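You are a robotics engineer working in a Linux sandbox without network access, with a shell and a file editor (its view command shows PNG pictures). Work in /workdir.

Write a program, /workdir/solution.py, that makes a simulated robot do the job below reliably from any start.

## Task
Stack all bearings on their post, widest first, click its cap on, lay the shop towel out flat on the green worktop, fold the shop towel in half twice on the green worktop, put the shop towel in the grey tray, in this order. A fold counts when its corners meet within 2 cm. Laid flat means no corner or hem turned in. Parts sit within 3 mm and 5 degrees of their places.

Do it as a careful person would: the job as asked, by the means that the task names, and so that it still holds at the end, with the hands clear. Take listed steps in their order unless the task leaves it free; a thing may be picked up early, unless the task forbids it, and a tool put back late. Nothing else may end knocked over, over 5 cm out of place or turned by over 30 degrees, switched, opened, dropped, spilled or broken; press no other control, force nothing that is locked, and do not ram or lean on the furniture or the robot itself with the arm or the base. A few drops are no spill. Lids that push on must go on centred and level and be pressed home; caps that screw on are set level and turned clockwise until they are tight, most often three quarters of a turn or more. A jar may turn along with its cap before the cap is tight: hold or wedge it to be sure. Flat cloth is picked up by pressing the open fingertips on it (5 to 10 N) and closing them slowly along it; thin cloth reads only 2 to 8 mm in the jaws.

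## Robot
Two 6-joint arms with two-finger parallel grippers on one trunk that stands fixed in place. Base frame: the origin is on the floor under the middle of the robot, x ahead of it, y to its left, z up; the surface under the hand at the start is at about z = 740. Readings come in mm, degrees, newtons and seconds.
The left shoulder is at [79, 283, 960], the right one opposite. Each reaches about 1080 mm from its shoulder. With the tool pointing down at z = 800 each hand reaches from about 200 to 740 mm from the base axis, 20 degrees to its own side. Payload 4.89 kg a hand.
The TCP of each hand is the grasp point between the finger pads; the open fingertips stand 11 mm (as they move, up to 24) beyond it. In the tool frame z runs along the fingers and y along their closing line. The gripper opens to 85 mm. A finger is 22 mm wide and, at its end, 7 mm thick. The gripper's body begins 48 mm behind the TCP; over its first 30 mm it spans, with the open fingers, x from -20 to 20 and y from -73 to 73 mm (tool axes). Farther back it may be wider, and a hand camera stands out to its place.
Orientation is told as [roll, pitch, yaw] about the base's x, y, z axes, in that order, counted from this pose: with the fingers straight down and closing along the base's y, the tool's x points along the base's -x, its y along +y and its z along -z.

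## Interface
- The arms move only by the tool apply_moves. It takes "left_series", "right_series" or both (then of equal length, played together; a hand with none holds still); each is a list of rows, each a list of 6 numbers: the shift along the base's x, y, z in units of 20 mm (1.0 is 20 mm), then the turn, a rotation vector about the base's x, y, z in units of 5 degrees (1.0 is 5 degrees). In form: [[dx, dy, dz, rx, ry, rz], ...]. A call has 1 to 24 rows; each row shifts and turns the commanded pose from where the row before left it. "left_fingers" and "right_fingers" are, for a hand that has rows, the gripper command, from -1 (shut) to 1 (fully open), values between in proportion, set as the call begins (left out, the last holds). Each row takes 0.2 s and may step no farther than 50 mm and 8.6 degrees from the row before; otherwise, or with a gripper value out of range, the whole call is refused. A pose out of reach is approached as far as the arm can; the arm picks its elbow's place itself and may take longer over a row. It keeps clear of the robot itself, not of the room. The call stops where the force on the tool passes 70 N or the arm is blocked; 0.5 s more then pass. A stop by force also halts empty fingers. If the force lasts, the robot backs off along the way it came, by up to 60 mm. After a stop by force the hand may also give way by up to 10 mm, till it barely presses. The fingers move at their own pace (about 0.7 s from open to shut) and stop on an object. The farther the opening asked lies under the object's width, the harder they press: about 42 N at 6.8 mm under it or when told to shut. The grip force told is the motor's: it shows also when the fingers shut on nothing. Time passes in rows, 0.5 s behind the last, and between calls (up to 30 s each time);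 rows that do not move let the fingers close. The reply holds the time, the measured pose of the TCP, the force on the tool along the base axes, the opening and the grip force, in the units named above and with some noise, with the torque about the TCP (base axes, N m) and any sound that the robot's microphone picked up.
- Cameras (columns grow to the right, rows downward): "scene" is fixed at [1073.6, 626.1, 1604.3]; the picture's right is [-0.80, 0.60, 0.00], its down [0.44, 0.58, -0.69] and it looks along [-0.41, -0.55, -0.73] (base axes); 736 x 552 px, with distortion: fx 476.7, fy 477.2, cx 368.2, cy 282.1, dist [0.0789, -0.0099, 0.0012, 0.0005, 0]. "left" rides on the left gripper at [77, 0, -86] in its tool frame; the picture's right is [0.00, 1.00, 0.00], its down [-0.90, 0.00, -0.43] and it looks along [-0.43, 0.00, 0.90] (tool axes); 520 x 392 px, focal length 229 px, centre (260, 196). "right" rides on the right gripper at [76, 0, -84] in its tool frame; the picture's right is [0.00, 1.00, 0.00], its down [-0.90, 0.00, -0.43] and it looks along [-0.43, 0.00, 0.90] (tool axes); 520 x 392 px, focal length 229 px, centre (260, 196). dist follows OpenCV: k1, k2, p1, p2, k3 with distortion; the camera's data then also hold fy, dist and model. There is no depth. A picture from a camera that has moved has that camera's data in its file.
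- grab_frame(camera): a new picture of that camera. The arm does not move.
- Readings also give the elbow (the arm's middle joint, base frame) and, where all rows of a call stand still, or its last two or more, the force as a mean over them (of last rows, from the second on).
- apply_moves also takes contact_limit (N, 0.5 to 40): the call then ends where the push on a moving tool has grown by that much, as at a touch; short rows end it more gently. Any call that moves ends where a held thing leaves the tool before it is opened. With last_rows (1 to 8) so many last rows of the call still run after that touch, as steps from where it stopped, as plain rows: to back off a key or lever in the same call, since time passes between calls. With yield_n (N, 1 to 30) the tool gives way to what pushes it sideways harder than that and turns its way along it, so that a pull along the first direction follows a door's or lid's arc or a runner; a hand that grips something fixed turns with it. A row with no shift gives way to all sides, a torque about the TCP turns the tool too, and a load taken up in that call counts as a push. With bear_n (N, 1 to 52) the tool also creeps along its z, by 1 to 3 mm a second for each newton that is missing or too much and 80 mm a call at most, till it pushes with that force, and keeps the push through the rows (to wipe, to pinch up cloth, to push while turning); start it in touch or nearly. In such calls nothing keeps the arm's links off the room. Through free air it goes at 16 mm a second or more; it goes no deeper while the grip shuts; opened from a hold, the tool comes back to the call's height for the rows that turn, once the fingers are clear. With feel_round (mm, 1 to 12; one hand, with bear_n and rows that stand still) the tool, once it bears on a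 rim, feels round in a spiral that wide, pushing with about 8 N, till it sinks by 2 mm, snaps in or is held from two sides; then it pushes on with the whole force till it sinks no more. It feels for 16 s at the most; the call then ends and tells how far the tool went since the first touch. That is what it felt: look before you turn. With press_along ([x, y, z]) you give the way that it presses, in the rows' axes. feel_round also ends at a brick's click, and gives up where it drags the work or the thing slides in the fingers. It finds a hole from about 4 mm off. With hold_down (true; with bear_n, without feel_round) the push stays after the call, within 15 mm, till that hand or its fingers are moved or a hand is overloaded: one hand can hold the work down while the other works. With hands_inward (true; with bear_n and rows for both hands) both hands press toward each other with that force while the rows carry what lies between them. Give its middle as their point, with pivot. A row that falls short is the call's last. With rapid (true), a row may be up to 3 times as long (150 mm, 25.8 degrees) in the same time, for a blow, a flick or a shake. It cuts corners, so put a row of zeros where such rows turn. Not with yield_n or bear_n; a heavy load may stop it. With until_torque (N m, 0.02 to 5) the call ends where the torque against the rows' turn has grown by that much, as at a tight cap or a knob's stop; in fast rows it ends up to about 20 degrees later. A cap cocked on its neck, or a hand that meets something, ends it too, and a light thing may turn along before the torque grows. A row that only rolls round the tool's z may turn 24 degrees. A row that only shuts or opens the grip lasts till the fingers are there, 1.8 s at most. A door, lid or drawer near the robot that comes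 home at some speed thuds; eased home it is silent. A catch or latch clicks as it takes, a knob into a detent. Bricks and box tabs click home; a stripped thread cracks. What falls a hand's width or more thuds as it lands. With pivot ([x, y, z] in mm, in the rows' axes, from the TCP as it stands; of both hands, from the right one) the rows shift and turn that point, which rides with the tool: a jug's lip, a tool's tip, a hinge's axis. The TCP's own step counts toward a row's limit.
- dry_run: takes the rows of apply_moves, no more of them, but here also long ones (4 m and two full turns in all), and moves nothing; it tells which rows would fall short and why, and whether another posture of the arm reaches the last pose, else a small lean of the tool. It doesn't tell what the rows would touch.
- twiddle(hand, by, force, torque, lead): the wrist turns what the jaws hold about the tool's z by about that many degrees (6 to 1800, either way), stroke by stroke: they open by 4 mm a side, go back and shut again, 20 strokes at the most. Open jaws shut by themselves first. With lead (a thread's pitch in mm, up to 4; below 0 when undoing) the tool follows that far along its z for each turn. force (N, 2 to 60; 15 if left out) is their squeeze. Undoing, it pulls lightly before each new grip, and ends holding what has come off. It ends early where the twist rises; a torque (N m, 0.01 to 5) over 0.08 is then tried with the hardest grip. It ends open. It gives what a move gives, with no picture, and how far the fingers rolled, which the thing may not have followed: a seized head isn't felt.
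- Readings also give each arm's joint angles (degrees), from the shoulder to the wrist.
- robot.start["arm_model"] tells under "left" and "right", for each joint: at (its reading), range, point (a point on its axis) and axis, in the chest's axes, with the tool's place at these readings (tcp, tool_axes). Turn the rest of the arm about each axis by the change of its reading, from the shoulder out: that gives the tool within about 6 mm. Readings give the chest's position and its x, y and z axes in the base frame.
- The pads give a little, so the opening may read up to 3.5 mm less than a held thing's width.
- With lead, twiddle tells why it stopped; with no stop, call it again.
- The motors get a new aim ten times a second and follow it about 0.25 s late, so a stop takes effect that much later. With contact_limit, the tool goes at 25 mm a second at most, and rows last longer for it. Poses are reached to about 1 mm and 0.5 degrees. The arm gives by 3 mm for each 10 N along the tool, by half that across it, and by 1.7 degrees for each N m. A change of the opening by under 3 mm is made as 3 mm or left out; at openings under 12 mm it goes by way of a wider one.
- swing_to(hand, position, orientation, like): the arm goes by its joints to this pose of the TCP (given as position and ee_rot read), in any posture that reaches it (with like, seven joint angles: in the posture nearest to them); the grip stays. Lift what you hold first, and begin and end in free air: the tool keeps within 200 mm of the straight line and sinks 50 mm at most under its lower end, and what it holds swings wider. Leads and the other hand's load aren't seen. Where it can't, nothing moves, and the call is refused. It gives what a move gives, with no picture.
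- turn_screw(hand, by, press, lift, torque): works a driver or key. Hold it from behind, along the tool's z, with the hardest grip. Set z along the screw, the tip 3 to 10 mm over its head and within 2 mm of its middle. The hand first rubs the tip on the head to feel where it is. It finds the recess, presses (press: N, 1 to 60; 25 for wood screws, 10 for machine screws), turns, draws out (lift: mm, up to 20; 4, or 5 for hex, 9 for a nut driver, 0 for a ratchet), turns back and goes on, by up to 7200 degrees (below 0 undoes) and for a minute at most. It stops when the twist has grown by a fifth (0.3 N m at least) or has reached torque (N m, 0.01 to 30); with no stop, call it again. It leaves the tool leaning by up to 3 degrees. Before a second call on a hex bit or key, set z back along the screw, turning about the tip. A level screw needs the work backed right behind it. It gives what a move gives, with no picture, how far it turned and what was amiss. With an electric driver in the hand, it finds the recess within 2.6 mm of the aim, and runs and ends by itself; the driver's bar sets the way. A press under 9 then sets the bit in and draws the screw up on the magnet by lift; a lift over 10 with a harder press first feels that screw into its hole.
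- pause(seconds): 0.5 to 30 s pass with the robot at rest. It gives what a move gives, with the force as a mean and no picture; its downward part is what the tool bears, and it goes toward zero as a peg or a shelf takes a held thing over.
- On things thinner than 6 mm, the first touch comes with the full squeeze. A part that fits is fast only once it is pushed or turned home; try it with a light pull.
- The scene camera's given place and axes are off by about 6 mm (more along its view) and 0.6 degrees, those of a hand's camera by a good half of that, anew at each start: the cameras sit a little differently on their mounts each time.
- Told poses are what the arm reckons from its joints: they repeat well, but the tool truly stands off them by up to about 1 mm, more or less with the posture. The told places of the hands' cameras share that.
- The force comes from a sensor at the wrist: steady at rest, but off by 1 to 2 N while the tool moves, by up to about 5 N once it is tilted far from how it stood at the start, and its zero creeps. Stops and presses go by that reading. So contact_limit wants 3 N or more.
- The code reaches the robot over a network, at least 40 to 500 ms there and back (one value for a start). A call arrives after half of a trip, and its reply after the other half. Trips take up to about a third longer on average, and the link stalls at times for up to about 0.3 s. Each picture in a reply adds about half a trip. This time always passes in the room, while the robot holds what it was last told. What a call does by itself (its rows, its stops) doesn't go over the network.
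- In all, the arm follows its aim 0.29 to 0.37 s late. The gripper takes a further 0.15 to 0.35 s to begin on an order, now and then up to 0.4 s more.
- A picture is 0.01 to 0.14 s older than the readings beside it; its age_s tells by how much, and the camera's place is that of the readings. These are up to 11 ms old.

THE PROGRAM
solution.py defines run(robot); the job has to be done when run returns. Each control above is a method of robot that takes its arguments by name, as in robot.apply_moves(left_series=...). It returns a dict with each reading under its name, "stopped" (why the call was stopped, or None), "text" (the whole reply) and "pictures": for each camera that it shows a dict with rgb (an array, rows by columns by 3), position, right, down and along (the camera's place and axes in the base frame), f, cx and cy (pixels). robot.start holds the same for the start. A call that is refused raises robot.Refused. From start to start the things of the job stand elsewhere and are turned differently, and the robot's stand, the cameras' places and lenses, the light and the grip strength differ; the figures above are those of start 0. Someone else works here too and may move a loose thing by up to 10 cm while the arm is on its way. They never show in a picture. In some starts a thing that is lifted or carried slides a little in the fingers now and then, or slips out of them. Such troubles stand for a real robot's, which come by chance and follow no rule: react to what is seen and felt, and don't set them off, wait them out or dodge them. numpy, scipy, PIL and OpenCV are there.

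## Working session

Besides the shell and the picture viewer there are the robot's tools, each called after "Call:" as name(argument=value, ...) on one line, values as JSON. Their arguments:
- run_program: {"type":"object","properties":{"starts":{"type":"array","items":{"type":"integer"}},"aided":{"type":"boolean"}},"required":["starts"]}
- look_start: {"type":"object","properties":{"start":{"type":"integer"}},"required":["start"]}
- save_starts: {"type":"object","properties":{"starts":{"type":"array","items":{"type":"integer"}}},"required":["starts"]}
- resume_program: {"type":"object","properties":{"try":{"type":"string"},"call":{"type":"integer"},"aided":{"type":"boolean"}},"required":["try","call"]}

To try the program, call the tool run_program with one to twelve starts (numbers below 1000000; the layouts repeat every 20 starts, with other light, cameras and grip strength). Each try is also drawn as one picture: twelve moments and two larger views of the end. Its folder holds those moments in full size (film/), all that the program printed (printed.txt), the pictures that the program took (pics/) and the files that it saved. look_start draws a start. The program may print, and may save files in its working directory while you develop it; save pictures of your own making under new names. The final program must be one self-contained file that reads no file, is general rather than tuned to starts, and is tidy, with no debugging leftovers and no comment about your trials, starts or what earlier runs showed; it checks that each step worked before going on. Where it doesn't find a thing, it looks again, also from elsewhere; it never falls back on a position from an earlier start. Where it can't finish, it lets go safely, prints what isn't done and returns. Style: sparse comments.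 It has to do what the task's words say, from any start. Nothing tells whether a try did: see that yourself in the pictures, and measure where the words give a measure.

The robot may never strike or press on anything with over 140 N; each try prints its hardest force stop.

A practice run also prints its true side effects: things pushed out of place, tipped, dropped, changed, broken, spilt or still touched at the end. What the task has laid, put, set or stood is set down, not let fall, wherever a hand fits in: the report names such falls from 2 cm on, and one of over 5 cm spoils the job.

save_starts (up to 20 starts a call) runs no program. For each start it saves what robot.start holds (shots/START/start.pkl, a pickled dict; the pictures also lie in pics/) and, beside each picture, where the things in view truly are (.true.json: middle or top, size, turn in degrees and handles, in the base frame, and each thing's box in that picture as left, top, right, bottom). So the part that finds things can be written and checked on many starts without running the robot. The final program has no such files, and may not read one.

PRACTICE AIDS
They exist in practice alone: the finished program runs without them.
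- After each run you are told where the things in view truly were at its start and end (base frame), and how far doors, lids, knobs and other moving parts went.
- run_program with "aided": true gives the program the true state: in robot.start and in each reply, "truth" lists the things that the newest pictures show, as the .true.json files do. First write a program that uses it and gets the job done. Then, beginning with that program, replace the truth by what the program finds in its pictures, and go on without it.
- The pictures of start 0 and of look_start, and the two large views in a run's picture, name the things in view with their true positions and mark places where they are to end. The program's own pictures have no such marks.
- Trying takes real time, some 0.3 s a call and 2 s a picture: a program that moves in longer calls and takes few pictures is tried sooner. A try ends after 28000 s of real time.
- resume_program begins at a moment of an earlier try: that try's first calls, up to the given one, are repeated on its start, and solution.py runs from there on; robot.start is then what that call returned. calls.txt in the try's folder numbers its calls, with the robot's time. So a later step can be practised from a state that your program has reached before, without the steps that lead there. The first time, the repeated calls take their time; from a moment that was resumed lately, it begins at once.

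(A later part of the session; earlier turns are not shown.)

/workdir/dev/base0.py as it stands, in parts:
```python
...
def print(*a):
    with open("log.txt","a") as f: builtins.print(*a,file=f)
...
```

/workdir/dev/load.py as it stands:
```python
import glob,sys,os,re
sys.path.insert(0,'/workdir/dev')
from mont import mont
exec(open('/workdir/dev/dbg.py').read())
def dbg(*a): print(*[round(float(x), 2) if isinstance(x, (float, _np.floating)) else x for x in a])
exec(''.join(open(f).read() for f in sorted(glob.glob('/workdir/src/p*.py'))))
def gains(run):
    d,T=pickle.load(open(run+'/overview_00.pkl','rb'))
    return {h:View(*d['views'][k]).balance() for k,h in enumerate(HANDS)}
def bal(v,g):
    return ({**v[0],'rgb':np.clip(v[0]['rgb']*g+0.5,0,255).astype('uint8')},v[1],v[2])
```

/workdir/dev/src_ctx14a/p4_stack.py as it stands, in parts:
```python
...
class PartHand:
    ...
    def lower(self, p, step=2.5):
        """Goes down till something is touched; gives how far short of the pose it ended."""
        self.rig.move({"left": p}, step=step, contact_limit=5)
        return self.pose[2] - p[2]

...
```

```bash
cd /workdir && for s in 76 77 78 80 81; do echo "=== $s"; awk '/^fold 2/{f=1} f&&!/^      mv/{print} /^QUARTER/{f=0}' runs/036_start$s/log.txt | cut -c1-230; done; cat dev/t_show.py
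```

```text
=== 76
fold 2 [(-44, 20), (45, 20)]
   TRUE seen [[423, 94, 748], [426, 96, 741], [820, 97, 741], [817, 101, 742]] 0.5 754.0
   seen (array([818.8, 100.3]), array([-2.5, -2.5]), 3, array([806.5,  86.7, 889.7]), 41.5) (array([ 820.3, -101.3]), array([0.5, 2.5]), 3, array([807.6, -89.2, 889.3]), 42.5) [-0.2 -0.7  0. ]
   TRUE pinched [[423, 94, 748], [426, 96, 741], [795, 75, 756], [793, 78, 752]] 0.48 767.0
   tips [793.3  75.5 751.8] [791.7 -73.6 750.7] 3.7 3.1 [-0.2 -0.7 -0.5]
   TRUE lifted [[424, 95, 748], [426, 97, 741], [728, 74, 805], [727, 78, 800]] 0.4 816.0
   stretched 152.17 159.38 [ 0.9 -1.9  0.4] [ 0.7  2.  -0.4]
   TRUE seen [[424, 95, 748], [426, 98, 741], [520, 78, 766], [524, 79, 763]] 0.29 779.0
   seen (array([423.5,  95.7]), None, 5, array([523.2,  79.7, 763.5]), 3.7) (array([428.8, -95.4]), array([ nan, -5.5]), 0, array([528. , -79.6, 763.6]), 3.1) [ 0.9 -1.9  0.4]
   short left [-1.  -5.5] held 34.89 end 11.0 short 10.0 tip [422.4 101.2] [457.3  77.  762.3] 3.1
   short right [-3.5 -5. ] held 34.7 end 8.0 short 7.0 tip [ 425.5 -100.3] [460.8 -77.2 762.7] 3.1
   TRUE landing [[424, 96, 748], [426, 98, 741], [454, 75, 765], [458, 77, 762]] 0.26 778.0
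   short left [0. 0.] held 25.74 end 2.0 short 1.0 tip [422.4 101.2] [448.2  78.  763.2] 3.1
   short right [0.5 0. ] held 26.11 end 0.0 short -1.0 tip [ 426.  -100.3] [452.7 -77.8 763. ] 3.1
   TRUE landing [[424, 96, 748], [426, 98, 741], [444, 76, 766], [448, 78, 763]] 0.25 778.0
   TRUE landed [[424, 96, 748], [426, 98, 741], [444, 76, 766], [448, 78, 763]] 0.25 778.0
   TRUE released [[424, 96, 748], [426, 98, 741], [433, 87, 750], [435, 88, 757]] 0.26 757.0
GAPS released [ 7.  8. 13. 16. 16. 21.] 0.26
iron (array([422.4, 101.2]), 0) (array([ 426. , -100.3]), 0)
   hands meet 0 0.75
   hands meet 2 0.5
   hands meet 2 0.5
   hands meet 2 0.5
   TRUE patted [[423, 97, 741], [426, 99, 740], [428, 93, 748], [424, 100, 741]] 0.26 757.0
   TRUE ironed [[423, 97, 747], [426, 99, 741], [428, 93, 751], [426, 98, 753]] 0.26 757.0
   TRUE patted [[423, 97, 747], [426, 99, 741], [428, 92, 751], [426, 97, 753]] 0.26 753.0
   TRUE ironed [[423, 97, 747], [426, 99, 741], [428, 92, 751], [426, 97, 753]] 0.26 753.0
   tray [ 587.2 -474.3   91.3] 19.35 [ 586.1 -475.1] 19.36 [ 586.1 -475.1] 19.36 False
   TRUE survey [[423, 97, 747], [426, 99, 741], [428, 92, 751], [426, 97, 753]] 0.26 753.0
survey 6 294.1 0.25 0.98 [196. 204. 197. 196.] [1.6 2.2 2.8 2.3] [521.5  -1.1] -0.7 72.0
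GAPS fold2 [ 6.  7.  7.  8. 12. 12.] 0.26
QUARTER True 294.1
=== 77
fold 2 [(-46, 20), (45, 20)]
   TRUE seen [[822, -213, 741], [427, -211, 747], [435, -216, 747], [824, -211, 742]] 0.51 754.0
   seen (array([827.8, -20.5]), array([ 0.5, -0.5]), 1, array([814.9, -32. , 890.8]), 42.5) (array([ 826., -217.]), array([ 0.5, -2.5]), 7, array([ 812.2, -204. ,  889.7]), 42.1) [ 0.  -0.3 -0.5]
   TRUE pinched [[799, -193, 755], [428, -210, 746], [435, -215, 747], [802, -191, 757]] 0.49 766.0
   tips [798.2 -45.8 750.5] [ 798.  -193.2  751.9] 2.7 2.7 [-0.3 -0.7 -0.1]
   TRUE lifted [[731, -192, 804], [428, -210, 746], [435, -215, 747], [733, -189, 806]] 0.42 819.0
   stretched 150.45 152.8 [-0.3 -2.9 -0.2] [0.3 2.2 0. ]
   TRUE seen [[527, -192, 767], [428, -211, 746], [435, -215, 747], [525, -190, 769]] 0.3 777.0
   seen (array([428. , -15.3]), array([nan, 0.5]), 4, array([527.9, -40. , 763.1]), 3.1) (array([ 428., -217.]), array([ nan, -2.5]), 6, array([ 528.5, -192.8,  763.8]), 2.7) [-0.3 -2.9 -0.2]
   short left [-0.5  5. ] held 34.02 end 18.0 short 17.0 tip [427.5 -20.3] [461.4 -41.  762.8] 3.1
   short right [ 0.  -0.5] held 33.64 end 18.0 short 17.0 tip [ 428.  -217.5] [ 461.  -190.6  763.1] 2.7
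   TRUE landing [[459, -190, 766], [428, -211, 745], [434, -215, 746], [457, -189, 768]] 0.25 775.0
   short left [ 1.5 -0.5] held 16.05 end -1.0 short -2.0 tip [429.  -19.8] [444.9 -44.4 763.1] 3.1
   short right [ 0.5 -1. ] held 16.86 end 2.0 short 1.0 tip [ 428.5 -218.5] [ 444.8 -194.1  762. ] 2.7
   TRUE landing [[443, -193, 766], [427, -211, 744], [434, -215, 744], [441, -192, 767]] 0.24 775.0
   TRUE landed [[443, -193, 766], [427, -211, 744], [434, -215, 744], [441, -192, 767]] 0.24 775.0
   TRUE released [[431, -208, 745], [428, -211, 741], [434, -215, 742], [420, -203, 751]] 0.26 763.0
GAPS released [ 6.  7.  8. 13. 15. 21.] 0.26
iron (array([429. , -19.8]), 0) (array([ 428.5, -218.5]), 0)
   hands meet 0 0.75
   hands meet 2 0.25
   hands meet 2 0.25
   hands meet 2 0.25
   TRUE patted [[414, -191, 745], [424, -201, 741], [431, -204, 742], [413, -194, 751]] 0.26 760.0
   TRUE ironed [[413, -191, 745], [423, -201, 741], [431, -204, 742], [410, -196, 749]] 0.26 760.0
   TRUE patted [[409, -193, 748], [422, -201, 741], [429, -205, 742], [408, -197, 749]] 0.26 760.0
   TRUE ironed [[409, -193, 748], [422, -201, 741], [429, -205, 742], [408, -197, 749]] 0.26 760.0
   tray [ 455.2 -546.3  103.7] 20.87 [ 456.  -547.5] 20.96 [ 456.  -547.5] 20.96 False
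   TRUE survey [[409, -193, 748], [422, -201, 741], [429, -205, 742], [408, -197, 749]] 0.26 760.0
survey 11 515.3 0.25 0.97 [206. 200. 199. 200.] [11.   4.7  1.9  1.7] [502.6 -99.8] 2.88 19.24
GAPS fold2 [ 4.  8. 17. 17. 24. 24.] 0.26
QUARTER True 515.3
=== 78
fold 2 [(-46, 20), (45, 20)]
   TRUE seen [[821, -168, 745], [429, -166, 741], [433, -167, 752], [822, -164, 749]] 0.51 752.0
   seen (array([825.9,  27.7]), array([-1.5, -0.5]), 2, array([812.1,  15.8, 890.9]), 42.4) (array([ 822.2, -166.3]), array([-0.5,  0.5]), 1, array([ 809.8, -154.3,  891.1]), 42.0) [-0.1 -0.7  0.3]
   TRUE pinched [[795, -141, 759], [429, -166, 741], [433, -166, 752], [796, -140, 763]] 0.49 774.0
   tips [798.7   2.3 751.1] [ 795.3 -139.6  751.5] 2.9 2.9 [-0.4 -0.6  0.3]
   TRUE lifted [[728, -140, 808], [429, -166, 741], [433, -166, 752], [729, -139, 812]] 0.41 823.0
   stretched 144.93 145.09 [ 0.7 -4.7  0.3] [-0.7  3.6 -0.1]
   TRUE seen [[525, -142, 772], [427, -165, 741], [432, -166, 752], [525, -142, 776]] 0.29 786.0
   seen (array([427. ,  31.2]), array([nan, 0.5]), 1, array([527.6,   3.9, 763.9]), 2.9) (array([ 427., -167.]), array([nan, 1.5]), 3, array([ 527. , -141.2,  763.8]), 2.9) [ 0.7 -4.7  0.3]
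   short left [1. 1.] held 31.36 end 5.0 short 4.0 tip [428.   30.2] [459.7   5.4 762.5] 2.9
   short right [-4.   2.5] held 37.17 end 12.0 short 11.0 tip [ 423.  -164.5] [ 459.9 -140.1  762.2] 2.9
   TRUE landing [[458, -141, 770], [427, -165, 741], [432, -166, 752], [457, -142, 774]] 0.25 783.0
   short left [0. 0.] held 27.36 end -2.0 short -3.0 tip [428.   30.2] [455.6   5.6 762.7] 2.9
   short right [0. 0.] held 26.74 end 3.0 short 2.0 tip [ 423.  -164.5] [ 449.5 -140.1  763.4] 2.9
   TRUE landing [[447, -141, 771], [427, -165, 741], [431, -166, 752], [446, -142, 775]] 0.24 784.0
   TRUE landed [[447, -141, 771], [427, -165, 741], [431, -166, 752], [446, -142, 775]] 0.24 784.0
   TRUE released [[429, -160, 747], [427, -165, 741], [430, -167, 744], [421, -151, 752]] 0.25 764.0
GAPS released [ 5.  8.  8. 13. 19. 20.] 0.25
iron (array([428. ,  30.2]), 0) (array([ 423. , -164.5]), 0)
   hands meet 0 0.75
   hands meet 2 0.25
   hands meet 2 0.25
   hands meet 2 0.25
   TRUE patted [[429, -162, 747], [427, -165, 741], [430, -167, 744], [421, -150, 752]] 0.25 763.0
   TRUE ironed [[429, -162, 747], [427, -165, 741], [430, -167, 744], [421, -150, 752]] 0.25 763.0
   TRUE patted [[423, -169, 741], [429, -163, 740], [432, -165, 741], [413, -158, 740]] 0.26 763.0
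   TRUE ironed [[422, -170, 744], [429, -163, 741], [431, -165, 742], [413, -157, 747]] 0.26 763.0
   tray [ 400.7 -506.3    9.5] 18.91 [ 400.3 -509.1] 19.45 [ 400.3 -509.1] 19.45 False
   TRUE survey [[422, -170, 744], [429, -163, 741], [431, -165, 742], [413, -157, 747]] 0.26 763.0
survey 12 504.5 0.25 0.97 [196. 200. 199. 200.] [9.4 8.2 3.  2.4] [513.5 -71.3] 0.0 44.71
GAPS fold2 [ 3. 10. 10. 16. 18. 20.] 0.26
QUARTER True 504.5
=== 80
fold 2 [(-44, 20), (47, 20)]
   TRUE seen [[822, -147, 743], [824, -147, 741], [427, -148, 741], [434, -150, 742]] 0.52 752.0
   seen (array([819. ,  47.9]), array([-4.5, -0.5]), 0, array([806.6,  35.3, 891.2]), 42.0) (array([ 823.3, -140.5]), array([-0.5, -0.5]), 2, array([ 809.8, -128.4,  891.6]), 42.3) [ 0.6  0.6 -0.8]
   TRUE pinched [[787, -128, 774], [792, -119, 750], [427, -148, 741], [434, -150, 742]] 0.5 774.0
   tips [796.   22.  750.3] [ 795.5 -115.3  751.5] 2.4 3.3 [ 0.2  0.5 -1.1]
   TRUE lifted [[725, -132, 823], [728, -121, 800], [427, -148, 741], [434, -150, 742]] 0.42 823.0
   stretched 140.31 142.65 [ 0.4 -1.3 -1. ] [ 0.3  1.5 -0.1]
   TRUE seen [[541, -136, 786], [534, -124, 762], [427, -148, 741], [434, -150, 742]] 0.31 786.0
   seen (array([425.6,  46.5]), array([nan, 1.5]), 1, array([527.3,  20.5, 763.6]), 2.4) (array([ 431.9, -148. ]), array([nan, 0.5]), 0, array([ 530.4, -122.1,  763. ]), 3.3) [ 0.4 -1.3 -1. ]
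   short left [-4.  5.] held 37.87 end 19.0 short 18.0 tip [421.8  41.6] [459.5  19.3 762.3] 2.4
   short right [-3.  1.] held 34.26 end 21.0 short 20.0 tip [ 428.9 -146.9] [ 464.  -122.4  762.6] 3.3
   TRUE landing [[472, -139, 785], [467, -124, 762], [427, -148, 741], [433, -150, 742]] 0.27 785.0
   short left [ 1.  -0.5] held 20.29 end -1.0 short -2.0 tip [422.8  42.1] [442.9  17.6 763.1] 2.4
   short right [-0.5  0.5] held 13.04 end 1.0 short 0.0 tip [ 428.4 -146.4] [ 442.2 -123.4  762.7] 3.3
   TRUE landing [[450, -140, 785], [445, -125, 762], [427, -147, 741], [433, -150, 742]] 0.26 785.0
   TRUE landed [[450, -140, 785], [445, -125, 762], [427, -147, 741], [433, -150, 742]] 0.26 785.0
   TRUE released [[409, -148, 748], [437, -128, 755], [427, -148, 741], [433, -151, 742]] 0.27 763.0
GAPS released [ 7. 19. 25. 26. 27. 35.] 0.27
iron (array([422.8,  42.1]), 0) (array([ 428.4, -146.4]), 0)
   hands meet 0 0.75
   hands meet 2 0.25
   hands meet 2 0.25
   hands meet 2 0.25
   TRUE patted [[408, -148, 746], [436, -128, 755], [427, -148, 741], [433, -151, 742]] 0.28 761.0
   TRUE ironed [[408, -148, 746], [437, -128, 755], [427, -148, 741], [433, -151, 742]] 0.28 761.0
   TRUE patted [[406, -148, 741], [420, -144, 743], [426, -149, 740], [432, -152, 741]] 0.28 761.0
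   TRUE ironed [[406, -149, 745], [423, -142, 754], [426, -148, 741], [432, -151, 742]] 0.28 761.0
   tray [ 603.9 -550.7    6.1] 20.39 [ 606.3 -553.1] 21.05 [ 606.3 -553.1] 21.05 False
   TRUE survey [[406, -149, 745], [423, -142, 754], [426, -148, 741], [432, -151, 742]] 0.28 761.0
survey 6 366.1 0.25 0.95 [195. 198. 199. 210.] [3.9 9.6 1.7 2.6] [513.1 -55.1] -0.55 10.0
GAPS fold2 [ 7. 15. 17. 20. 20. 26.] 0.28
QUARTER True 366.1
=== 81
fold 2 [(-43, 20), (47, 20)]
   TRUE seen [[425, -24, 749], [420, -34, 750], [815, -18, 741], [817, -15, 742]] 0.51 757.0
   seen (array([819. , -12.9]), array([-0.5, -2.5]), 4, array([806.6, -25.4, 888.6]), 41.5) (array([ 821.8, -209.9]), array([ 0.5, -2.5]), 0, array([ 809.5, -198.1,  889.6]), 42.8) [-0.2  0.1  0.4]
   TRUE pinched [[426, -22, 750], [421, -33, 751], [793, -37, 750], [792, -35, 753]] 0.49 768.0
   tips [793.3 -37.4 751.3] [ 793.8 -187.2  750.5] 3.1 7.6 [0.4 0.3 0.4]
   TRUE lifted [[425, -23, 750], [420, -33, 751], [726, -38, 799], [724, -36, 802]] 0.41 818.0
   stretched 152.76 160.11 [ 0.3 -1.2  0.3] [-0.6  2.1 -2.4]
   TRUE seen [[424, -23, 750], [419, -34, 751], [523, -39, 763], [524, -37, 765]] 0.3 781.0
   seen (array([422.3, -21.4]), None, 5, array([523.1, -37.1, 763.7]), 2.9) (array([ 426.2, -214. ]), None, 0, array([ 526.4, -197.2,  763.5]), 8.4) [ 0.3 -1.2  0.3]
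   short left [-3.  2.] held 36.65 end 12.0 short 11.0 tip [419.3 -23.4] [456.  -39.6 763.4] 2.9
   short right [-3.  -0.5] held 35.13 end 7.0 short 6.0 tip [ 423.2 -214.4] [ 459.  -196.4  763.1] 8.8
   TRUE landing [[423, -24, 750], [418, -35, 751], [456, -41, 762], [456, -39, 765]] 0.26 780.0
   short left [0.5 0. ] held 25.47 end 2.0 short 1.0 tip [419.8 -23.4] [445.3 -41.4 762.2] 2.9
   short right [1. 0.] held 26.69 end -2.0 short -3.0 tip [ 424.2 -214.5] [ 451.5 -198.   762.7] 8.8
   TRUE landing [[422, -24, 750], [417, -35, 751], [445, -43, 761], [445, -41, 764]] 0.26 779.0
   TRUE landed [[422, -24, 750], [417, -35, 751], [445, -43, 761], [445, -41, 764]] 0.26 779.0
   TRUE released [[422, -24, 746], [416, -34, 747], [428, -32, 755], [433, -32, 760]] 0.26 764.0
GAPS released [ 7. 12. 13. 15. 20. 21.] 0.26
iron (array([419.8, -23.4]), 0) (array([ 424.2, -214.5]), 0)
   hands meet 0 0.75
   hands meet 2 0.25
   hands meet 2 0.25
   hands meet 2 0.25
   TRUE patted [[421, -26, 740], [415, -34, 741], [427, -18, 741], [413, -23, 741]] 0.26 763.0
   TRUE ironed [[420, -24, 741], [415, -33, 742], [425, -15, 746], [416, -23, 753]] 0.26 764.0
   TRUE patted [[416, -29, 741], [411, -38, 741], [407, -33, 752], [410, -28, 751]] 0.26 760.0
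   TRUE ironed [[416, -29, 741], [410, -38, 741], [405, -33, 753], [409, -29, 752]] 0.26 759.0
   tray [ 514.4 -576.4   -3.2] 20.71 [ 514.8 -577.8] 20.79 [ 514.8 -577.8] 20.79 False
   TRUE survey [[416, -29, 741], [410, -38, 741], [405, -33, 753], [409, -29, 752]] 0.26 759.0
survey 11 554.9 0.25 0.98 [203. 196. 200. 197.] [5.8 7.4 2.3 2. ] [ 504.3 -122.7] 0.84 44.82
GAPS fold2 [ 6. 11. 13. 14. 14. 17.] 0.26
QUARTER True 554.9
import sys, pickle, cv2, numpy as np
exec(open('dev/load.py').read())
rows = []
for f in sys.argv[2:]:
    o, T = pickle.load(open(f, 'rb'))
    row = []
    for h, (p, tool, op) in zip(HANDS, o['views']):
        v = View(p, tool, op).remounted(o['mount'][h])
        im = v.rgb.copy()
        for i, c in enumerate(T['shop towel']['own_corners']):
            q = v.project(np.array(c, float))
            if (abs(q) < 2000).all(): cv2.circle(im, tuple(int(x) for x in q), 4, (0, 255, 255) if i % 2 else (255, 0, 255), 1)
        row.append(im)
    rows.append(np.hstack(row))
n = int(sys.argv[1])
while len(rows) % n: rows.append(rows[0] * 0)
im = np.vstack([np.hstack(rows[i:i + n]) for i in range(0, len(rows), n)])
cv2.imwrite('pics/m.png', im[..., ::-1])
```

```bash
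cd /workdir && ls runs/036_start86 | head -80; sed -n 1,12p runs/036_start86/calls.txt | cut -c1-300; python3 -c "
import pickle; s=pickle.load(open('shots/0/start.pkl','rb')); print({k:v for k,v in s.items() if k not in ('pictures','arm_model','text')})"; grep -rl "torque" runs/*/log.txt runs/*/printed.txt 2>/dev/null | head
```

```text
calls.txt
cloth_00.jpg
cloth_01.jpg
cloth_02.jpg
cloth_03.jpg
cloth_04.jpg
cloth_05.jpg
cloth_06.jpg
cloth_07.jpg
cloth_08.jpg
cloth_09.jpg
corners_00.pkl
corners_01.pkl
corners_02.pkl
corners_03.pkl
film
film.png
ironed_00.pkl
ironed_01.pkl
ironed_02.pkl
ironed_03.pkl
landed_00.pkl
landed_01.pkl
landed_02.pkl
landed_03.pkl
landed_04.pkl
landed_05.pkl
landed_06.pkl
landed_07.pkl
lifted_00.pkl
lifted_01.pkl
log.txt
overview_00.pkl
pics
pinched_00.pkl
pinched_01.pkl
printed.txt
solution.py
survey_00.pkl
survey_01.pkl
survey_02.pkl
survey_03.pkl
survey_04.pkl
survey_05.pkl
survey_06.pkl
survey_07.pkl
survey_08.pkl
survey_09.pkl
1 1.4 s apply_moves
2 1.5 s grab_frame
3 1.7 s grab_frame
4 1.9 s grab_frame
5 2.1 s grab_frame
6 4.2 s apply_moves
7 4.3 s grab_frame
8 4.5 s grab_frame
9 6.3 s apply_moves
10 6.4 s grab_frame
11 6.6 s grab_frame
12 11.4 s apply_moves
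{'stopped': None, 'clock': 0.0, 'left_position': [510.7, 348.4, 1033.0], 'left_ee_rot': [-0.1, 0.1, 0.0], 'left_ft_force': [0.0, 0.0, 0.0], 'left_wrist_torque': [0.0, 0.0, 0.0], 'left_opening': 85.1, 'left_finger_force': 0.1, 'left_joint angles': [-8.1, -5.5, 0.0, 111.4, 105.9, 89.9, -8.1], 'left_elbow': [21.1, 407.1, 1382.9], 'right_position': [539.5, -150.6, 1077.9], 'right_ee_rot': [0.0, 0.0, 0.1], 'right_ft_force': [0.0, 0.0, 0.0], 'right_wrist_torque': [0.0, 0.0, 0.0], 'right_opening': 85.1, 'right_finger_force': 0.0, 'right_joint angles': [15.3, 6.3, 0.0, 92.9, 99.2, 90.0, 15.2], 'right_elbow': [103.0, -401.0, 1382.0], 'chest position': [0.0, -0.0, 960.0], 'chest axes': [[1.0, -0.0002, 0.0], [0.0002, 1.0, 0.0], [0.0, 0.0, 1.0]]}
runs/016_start0/log.txt
runs/002_start10/printed.txt
```

```bash
cd /workdir && for s in 86 83 85 76; do echo "=== $s"; awk '/^fold 2/{f=1} f{print} /^   tips/{f=0}' runs/036_start$s/log.txt | cut -c1-260 | sed 's/      mv //; s/contact_limit/cl/' ; done
```

```text
=== 86
fold 2 [(-45, 20), (45, 20)]
221.3 10 {'l': 42, 'r': 42}  |l [808.2 -29.4 912.8  -2.3   0.3 -44.9] F[-0.5  0.6  0.1] o41.6/0 |r [ 806.3 -207.4  913.9    2.1    0.2   44.6] F[0.  0.2 0.3] o42.0/0 
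   TRUE seen [[428, -20, 744], [426, -20, 741], [820, -27, 741], [814, -20, 741]] 0.51 756.0
   seen (array([820.1, -17.1]), array([ 0.5, -2.5]), 7, array([807.4, -30. , 888.8]), 41.6) (array([ 818. , -219.3]), array([1.5, 3.5]), 2, array([ 805.6, -206.8,  889.9]), 42.0) [-0.5  0.6  0.1]
223.5 4 {'l': 42, 'r': 42}  |l [808.3 -26.3 791.7  -2.3  -0.1 -44.9] F[-0.5  0.2  0.2] o42.0/0 |r [ 804.7 -204.1  791.3    2.2    0.2   45.1] F[ 0.3 -0.5  0.1] o42.0/0 
225.2 3  {'cl': 14} |l [807.4 -26.6 769.6  -2.3  -0.1 -44.9] F[-0.2  0.3  0.6] o41.6/0 |r [ 804.7 -204.   769.1    2.3   -0.3   45.1] F[0.2 0.3 0.5] o42.0/0 
227.2 6  {'bear_n': 8} |l [807.7 -26.9 763.7  -2.5  -0.2 -45. ] F[-1.1  0.9  5.5] o42.0/1 |r [ 804.2 -203.7  762.9    2.3   -0.3   45.1] F[-1.  -0.5  5.7] o42.0/1 
229.1 2 {'l': 35, 'r': 35} {'bear_n': 8} |l [804.5 -29.4 764.2  -2.6   0.2 -44.6] F[-0.7  0.6  9.2] o35.6/1 |r [ 802.5 -201.3  763.9    2.6    0.    44.6] F[ 1.5 -2.   9.3] o35.6/2 
231.7 2 {'l': 28, 'r': 28} {'bear_n': 8} |l [803.4 -31.8 765.2  -3.1  -0.3 -44.6] F[0.3 0.2 9.2] o27.6/1 |r [ 799.1 -197.7  765.1    3.6   -0.2   45.4] F[-0.8  2.3 10.4] o18.4/2 
232.9 2 {'l': 28, 'r': 28} {'bear_n': 8} |l [803.7 -31.7 765.3  -3.1  -0.2 -44.6] F[-0.6  0.8  8.5] o27.6/0 |r [ 799.4 -198.3  764.3    3.4   -0.2   45.3] F[0.5 0.5 9. ] o27.6/0 
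234.8 2 {'l': 20, 'r': 20} {'bear_n': 8} |l [800.8 -33.8 766.   -3.8  -0.1 -45. ] F[ 2.  -0.1  8.4] o17.6/1 |r [ 798.6 -197.   765.1    4.3   -0.1   44.9] F[1.3 0.4 9.3] o17.6/0 
236.7 2 {'l': 13, 'r': 13} {'bear_n': 8} |l [798.2 -36.3 766.2  -4.7   0.1 -44.4] F[ 2.1 -0.4  7.6] o10.0/1 |r [ 795.3 -194.2  765.5    4.     0.1   44.8] F[2.5 0.5 9.4] o9.6/0 
237.9 2 {'l': 13, 'r': 13} {'bear_n': 8} |l [798.3 -36.3 766.2  -4.7   0.2 -44.4] F[ 1.8 -0.2  8. ] o10.0/1 |r [ 794.8 -194.   765.5    4.     0.1   44.8] F[2.8 0.4 7.9] o9.6/0 
240.0 3 {'l': 0, 'r': 0} {'bear_n': 8} |l [795.5 -39.5 766.2  -4.5  -0.1 -45. ] F[1.  1.7 8.4] o2.4/12 |r [ 792.1 -191.   765.7    4.7    0.2   44.8] F[ 2.  -1.   7.4] o2.8/15 
241.2 2 {'l': 0, 'r': 0}  |l [793.8 -40.1 775.7  -4.7   0.1 -45. ] F[-0.2  0.9  0.6] o2.4/12 |r [ 790.3 -190.8  775.3    4.8    0.4   44.8] F[-0.4  0.3 -0.1] o2.8/16 
   TRUE pinched [[428, -20, 744], [426, -20, 741], [816, -32, 742], [793, -41, 752]] 0.5 769.0
   tips [792.4 -41.5 751.8] [ 788.8 -189.5  751.4] 2.4 2.8 [-0.2  0.9  0.6]
=== 83
fold 2 [(-45, 20), (45, 20)]
367.2 10 {'l': 42, 'r': 42}  |l [810.8 -80.4 912.5  -2.   -0.2 -44.4] F[ 0.5 -0.1 -0.2] o42.5/0 |r [ 812.5 -253.1  914.2    2.3   -0.2   45. ] F[-0.3 -0.5  0.2] o41.6/0 
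   TRUE seen [[819, -68, 741], [818, -71, 746], [432, -70, 753], [430, -73, 751]] 0.51 753.0
   seen (array([824. , -68.2]), array([ 2.5, -2.5]), 6, array([810.3, -81.1, 888.5]), 42.5) (array([ 824. , -264.8]), array([-1.5, -1.5]), 1, array([ 811.9, -252.4,  890.2]), 41.6) [ 0.5 -0.1 -0.2]
369.4 4 {'l': 42, 'r': 42}  |l [810.3 -78.  791.6  -2.4   0.2 -44.9] F[-0.4  0.1 -1.1] o42.5/0 |r [ 813.6 -253.9  790.     2.3   -0.2   45.6] F[0.4 0.  0.1] o41.6/0 
371.0 3  {'cl': 14} |l [809.7 -77.6 768.3  -2.7   0.2 -44.4] F[ 0.1  0.  -0.7] o42.5/0 |r [ 813.5 -253.9  769.8    2.3    0.3   45.6] F[-0.8 -0.1 -0.1] o41.6/0 
372.9 6  {'bear_n': 8} |l [809.4 -77.9 763.7  -2.4  -0.1 -44.4] F[-0.5  1.7  5.4] o43.2/2 |r [ 813.  -254.3  763.7    2.3    0.2   45.6] F[-1.3 -1.   5.8] o42.5/1 
374.7 2 {'l': 35, 'r': 35} {'bear_n': 8} |l [807.5 -80.1 764.6  -2.7   0.  -44.8] F[-2.7  2.1 10. ] o35.6/1 |r [ 811.4 -252.3  764.8    2.8   -0.1   45. ] F[-1.1 -2.3  7.5] o33.1/0 
376.4 2 {'l': 28, 'r': 28} {'bear_n': 8} |l [805.1 -83.2 765.4  -3.2  -0.1 -44.3] F[ 0.1 -0.1  9.3] o25.9/2 |r [ 809.  -249.2  765.1    2.8    0.    45.6] F[ 1.6 -0.5  8.1] o26.8/2 
378.1 2 {'l': 20, 'r': 20} {'bear_n': 8} |l [802.9 -85.5 766.   -4.3  -0.1 -44.9] F[-0.2 -0.7  8.7] o16.4/1 |r [ 807.1 -247.2  765.7    4.5   -0.1   45.1] F[ 1.5 -1.3  8.1] o17.3/1 
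379.2 2 {'l': 20, 'r': 20} {'bear_n': 8} |l [802.9 -85.5 766.   -4.3  -0.1 -44.9] F[-0.  -0.8  8.7] o16.4/1 |r [ 807.1 -247.2  765.7    4.5   -0.1   45.1] F[ 1.4 -1.1  8.2] o17.3/0 
381.0 2 {'l': 13, 'r': 13} {'bear_n': 8} |l [800.1 -87.3 766.2  -4.4   0.1 -44.2] F[ 0.9 -0.4  7.6] o10.8/1 |r [ 802.6 -244.4  766.     4.5    0.1   45.7] F[-1.1  1.   8.3] o14.0/4 
382.9 3 {'l': 0, 'r': 0} {'bear_n': 8} |l [796.5 -90.5 766.3  -4.4  -0.2 -44.7] F[2.7 1.3 7.9] o2.0/28 |r [ 800.2 -241.3  766.3    4.5    0.1   45.1] F[-0.6  0.   8.7] o2.9/12 
384.0 2 {'l': 0, 'r': 0}  |l [795.5 -91.2 774.6  -4.5   0.1 -44.7] F[ 0.2 -0.3 -1. ] o2.0/28 |r [ 799.6 -241.8  775.3    4.5    0.4   45.1] F[ 0.2  0.2 -0.3] o2.3/12 
   TRUE pinched [[817, -73, 741], [796, -92, 760], [433, -71, 754], [431, -74, 752]] 0.5 771.0
   tips [794.1 -92.5 750.7] [ 798.1 -240.6  751.4] 2.0 2.3 [ 0.2 -0.3 -1. ]
=== 85
fold 2 [(-45, 20), (45, 20)]
206.8 9 {'l': 42, 'r': 42}  |l [811.2  69.8 913.6  -2.5  -0.1 -44.8] F[ 0.  -0.1  0.2] o42.6/0 |r [ 812.3 -106.   914.     2.3    0.1   45.1] F[-0.8 -0.5  0.7] o42.2/0 
   TRUE seen [[428, 84, 742], [428, 77, 741], [820, 81, 741], [820, 81, 747]] 0.49 756.0
   seen (array([823. ,  81.9]), array([-1.5, -4.5]), 3, array([810.5,  69. , 889.6]), 42.6) (array([ 824.5, -117.6]), array([0.5, 0.5]), 1, array([ 811.6, -105.4,  890. ]), 42.2) [ 0.  -0.1  0.2]
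208.5 4 {'l': 42, 'r': 42}  |l [812.3  74.2 791.   -2.2   0.1 -44.8] F[-0.1 -0.1 -0.1] o42.6/0 |r [ 812.6 -105.5  791.5    2.5   -0.3   45.6] F[-0.2 -0.1  0.7] o42.2/0 
210.1 3  {'cl': 14} |l [813.   74.3 768.6  -2.2   0.2 -44.8] F[-0.4  0.   0.1] o42.6/0 |r [ 812.1 -105.7  768.1    2.4    0.2   45.1] F[-1.1 -0.3  0. ] o42.2/0 
211.9 6  {'bear_n': 8} |l [813.   73.9 764.2  -2.3  -0.3 -44.5] F[-0.3  0.7  5.5] o42.6/1 |r [ 812.1 -105.2  763.1    2.4    0.    45.2] F[-2.1 -1.   5.9] o42.2/0 
213.5 2 {'l': 35, 'r': 35} {'bear_n': 8} |l [810.7  71.4 765.   -2.5  -0.1 -44.5] F[ 0.7 -1.   7.9] o35.0/1 |r [ 810.  -102.8  763.8    2.4   -0.1   45.2] F[-0.6 -1.8  8.7] o35.7/2 
215.1 2 {'l': 28, 'r': 28} {'bear_n': 8} |l [808.1  69.4 765.9  -3.5   0.  -44.8] F[ 0.5 -0.7  9.7] o25.5/1 |r [807.2 -99.8 764.6   3.2   0.   45.7] F[0.3 0.5 9. ] o25.8/1 
216.8 2 {'l': 20, 'r': 20} {'bear_n': 8} |l [805.7  67.1 766.3  -3.9  -0.1 -44.8] F[ 1.5 -0.8  7.2] o18.6/0 |r [804.9 -98.4 764.9   4.2  -0.2  45.2] F[ 1.4 -0.2  8.2] o20.1/0 
218.4 2 {'l': 13, 'r': 13} {'bear_n': 8} |l [803.2  64.7 766.6  -4.5  -0.1 -44.4] F[2.1 0.1 9.2] o12.2/0 |r [802.3 -95.6 765.6   4.4   0.1  45.1] F[1.2 0.1 8.7] o10.3/1 
219.6 3 {'l': 0, 'r': 0} {'bear_n': 8} |l [800.1  61.8 767.   -4.5   0.1 -44.4] F[2.1 0.6 8.6] o2.3/17 |r [798.9 -92.4 765.5   4.5  -0.1  45.4] F[ 1.9 -0.8  8.4] o2.7/9 
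220.7 2 {'l': 0, 'r': 0}  |l [798.1  62.  775.6  -4.7   0.5 -44.4] F[ 0.2 -0.3 -0.3] o2.3/17 |r [797.3 -91.7 775.2   4.6   0.2  45.5] F[-0.1  0.4  0.1] o2.7/8 
   TRUE pinched [[429, 84, 742], [428, 77, 741], [798, 60, 750], [797, 61, 762]] 0.48 767.0
   tips [796.6  60.7 751.7] [795.9 -90.4 751.3] 2.3 2.7 [ 0.2 -0.3 -0.3]
=== 76
fold 2 [(-44, 20), (45, 20)]
216.6 9 {'l': 42, 'r': 42}  |l [807.2  87.5 913.7  -2.5  -0.1 -43.5] F[-0.2 -0.7  0. ] o41.5/0 |r [808.2 -89.8 913.3   2.    0.   45. ] F[-0.3  0.   0. ] o42.5/0 
   TRUE seen [[423, 94, 748], [426, 96, 741], [820, 97, 741], [817, 101, 742]] 0.5 754.0
   seen (array([818.8, 100.3]), array([-2.5, -2.5]), 3, array([806.5,  86.7, 889.7]), 41.5) (array([ 820.3, -101.3]), array([0.5, 2.5]), 3, array([807.6, -89.2, 889.3]), 42.5) [-0.2 -0.7  0. ]
219.4 4 {'l': 42, 'r': 42}  |l [809.1  90.8 791.3  -2.1   0.  -43.9] F[-0.1  0.1  0.5] o41.5/0 |r [807.2 -87.4 790.4   2.4   0.   45.4] F[-0.4  0.1  0.6] o42.5/0 
221.0 3  {'cl': 14} |l [809.8  90.8 769.   -2.2   0.1 -43.4] F[ 0.5 -0.4  0.4] o41.5/0 |r [807.3 -86.4 769.    2.4   0.   45.4] F[-0.3 -0.4  0.1] o42.5/0 
222.9 6  {'bear_n': 8} |l [809.9  90.9 764.1  -2.4  -0.1 -43.5] F[-0.7  0.   5.7] o42.5/2 |r [807.8 -86.4 762.3   2.4  -0.1  45.4] F[-1.4 -0.8  5.7] o42.8/1 
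224.6 2 {'l': 35, 'r': 35} {'bear_n': 8} |l [807.8  88.3 764.6  -2.8   0.  -43.5] F[-0.7  0.7  8.6] o36.0/2 |r [805.7 -84.3 763.2   2.5  -0.3  44.9] F[ 0.6 -1.6  8.6] o35.4/2 
226.4 2 {'l': 28, 'r': 28} {'bear_n': 8} |l [804.8  85.1 765.7  -3.4   0.  -43.6] F[ 0.4 -0.6  8.8] o26.5/1 |r [803.2 -81.6 764.1   3.3   0.   45.3] F[2.2 1.  9.1] o25.8/1 
228.1 2 {'l': 20, 'r': 20} {'bear_n': 8} |l [803.   83.  766.4  -3.9  -0.1 -43.6] F[ 0.8 -1.   8.8] o16.7/2 |r [800.7 -79.2 764.5   4.3   0.1  45.3] F[0.7 1.  9.1] o16.3/1 
229.2 2 {'l': 20, 'r': 20} {'bear_n': 8} |l [803.   83.  766.4  -3.9  -0.1 -43.6] F[ 0.9 -0.9  8.8] o16.7/1 |r [800.7 -79.1 764.6   4.3   0.1  45.3] F[0.7 0.9 8.6] o16.3/2 
231.0 2 {'l': 13, 'r': 13} {'bear_n': 8} |l [800.8  81.1 766.5  -4.4  -0.2 -43.5] F[ 2.4 -1.2  6.9] o10.9/0 |r [798.1 -77.5 764.7   4.4  -0.3  45.3] F[1.6 1.2 9. ] o11.2/2 
232.9 3 {'l': 0, 'r': 0} {'bear_n': 8} |l [796.7  77.6 767.   -4.5   0.  -43.5] F[2.1 0.2 6.6] o3.7/8 |r [794.9 -74.8 765.2   4.3   0.1  45.2] F[ 1.9 -1.   8.7] o3.7/8 
234.0 2 {'l': 0, 'r': 0}  |l [794.7  76.9 775.7  -4.7   0.2 -43.5] F[-0.2 -0.7 -0.5] o3.7/9 |r [793.2 -74.8 774.6   4.5   0.5  45.2] F[-0.4  0.1 -0.4] o3.1/7 
   TRUE pinched [[423, 94, 748], [426, 96, 741], [795, 75, 756], [793, 78, 752]] 0.48 767.0
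   tips [793.3  75.5 751.8] [791.7 -73.6 750.7] 3.7 3.1 [-0.2 -0.7 -0.5]
```

```bash
cd /workdir && grep -h "torque" runs/016_start0/log.txt runs/002_start10/printed.txt | head -8 | cut -c1-900; python dev/t_show.py 2 runs/036_start{86,83,85,76,77,80}/lifted_01.pkl; cp pics/m.png pics/m_lifted.png;  python dev/t_show.py 2 runs/036_start{86,83,85,76,77,80}/pinched_01.pkl
```

```text
left_wrist_torque: [-0.01, -0.04, 0.0]
right_wrist_torque: [-0.1, 0.0, 0.01]
left_wrist_torque: [0.02, 0.02, 0.01]
right_wrist_torque: [-0.07, -0.07, 0.03]
dict_keys(['stopped', 'text', 'clock', 'left_position', 'left_ee_rot', 'left_ft_force', 'left_wrist_torque', 'left_opening', 'left_finger_force', 'left_joint angles', 'left_elbow', 'right_position', 'right_ee_rot', 'right_ft_force', 'right_wrist_torque', 'right_opening', 'right_finger_force', 'right_joint angles', 'right_elbow', "left joints allow a turn about the tool's z of", "right joints allow a turn about the tool's z of", 'chest position', 'chest axes', 'truth', 'pictures'])
left_wrist_torque: [0.1, 0.04, 0.0]
right_wrist_torque: [-0.08, 0.01, -0.01]
```

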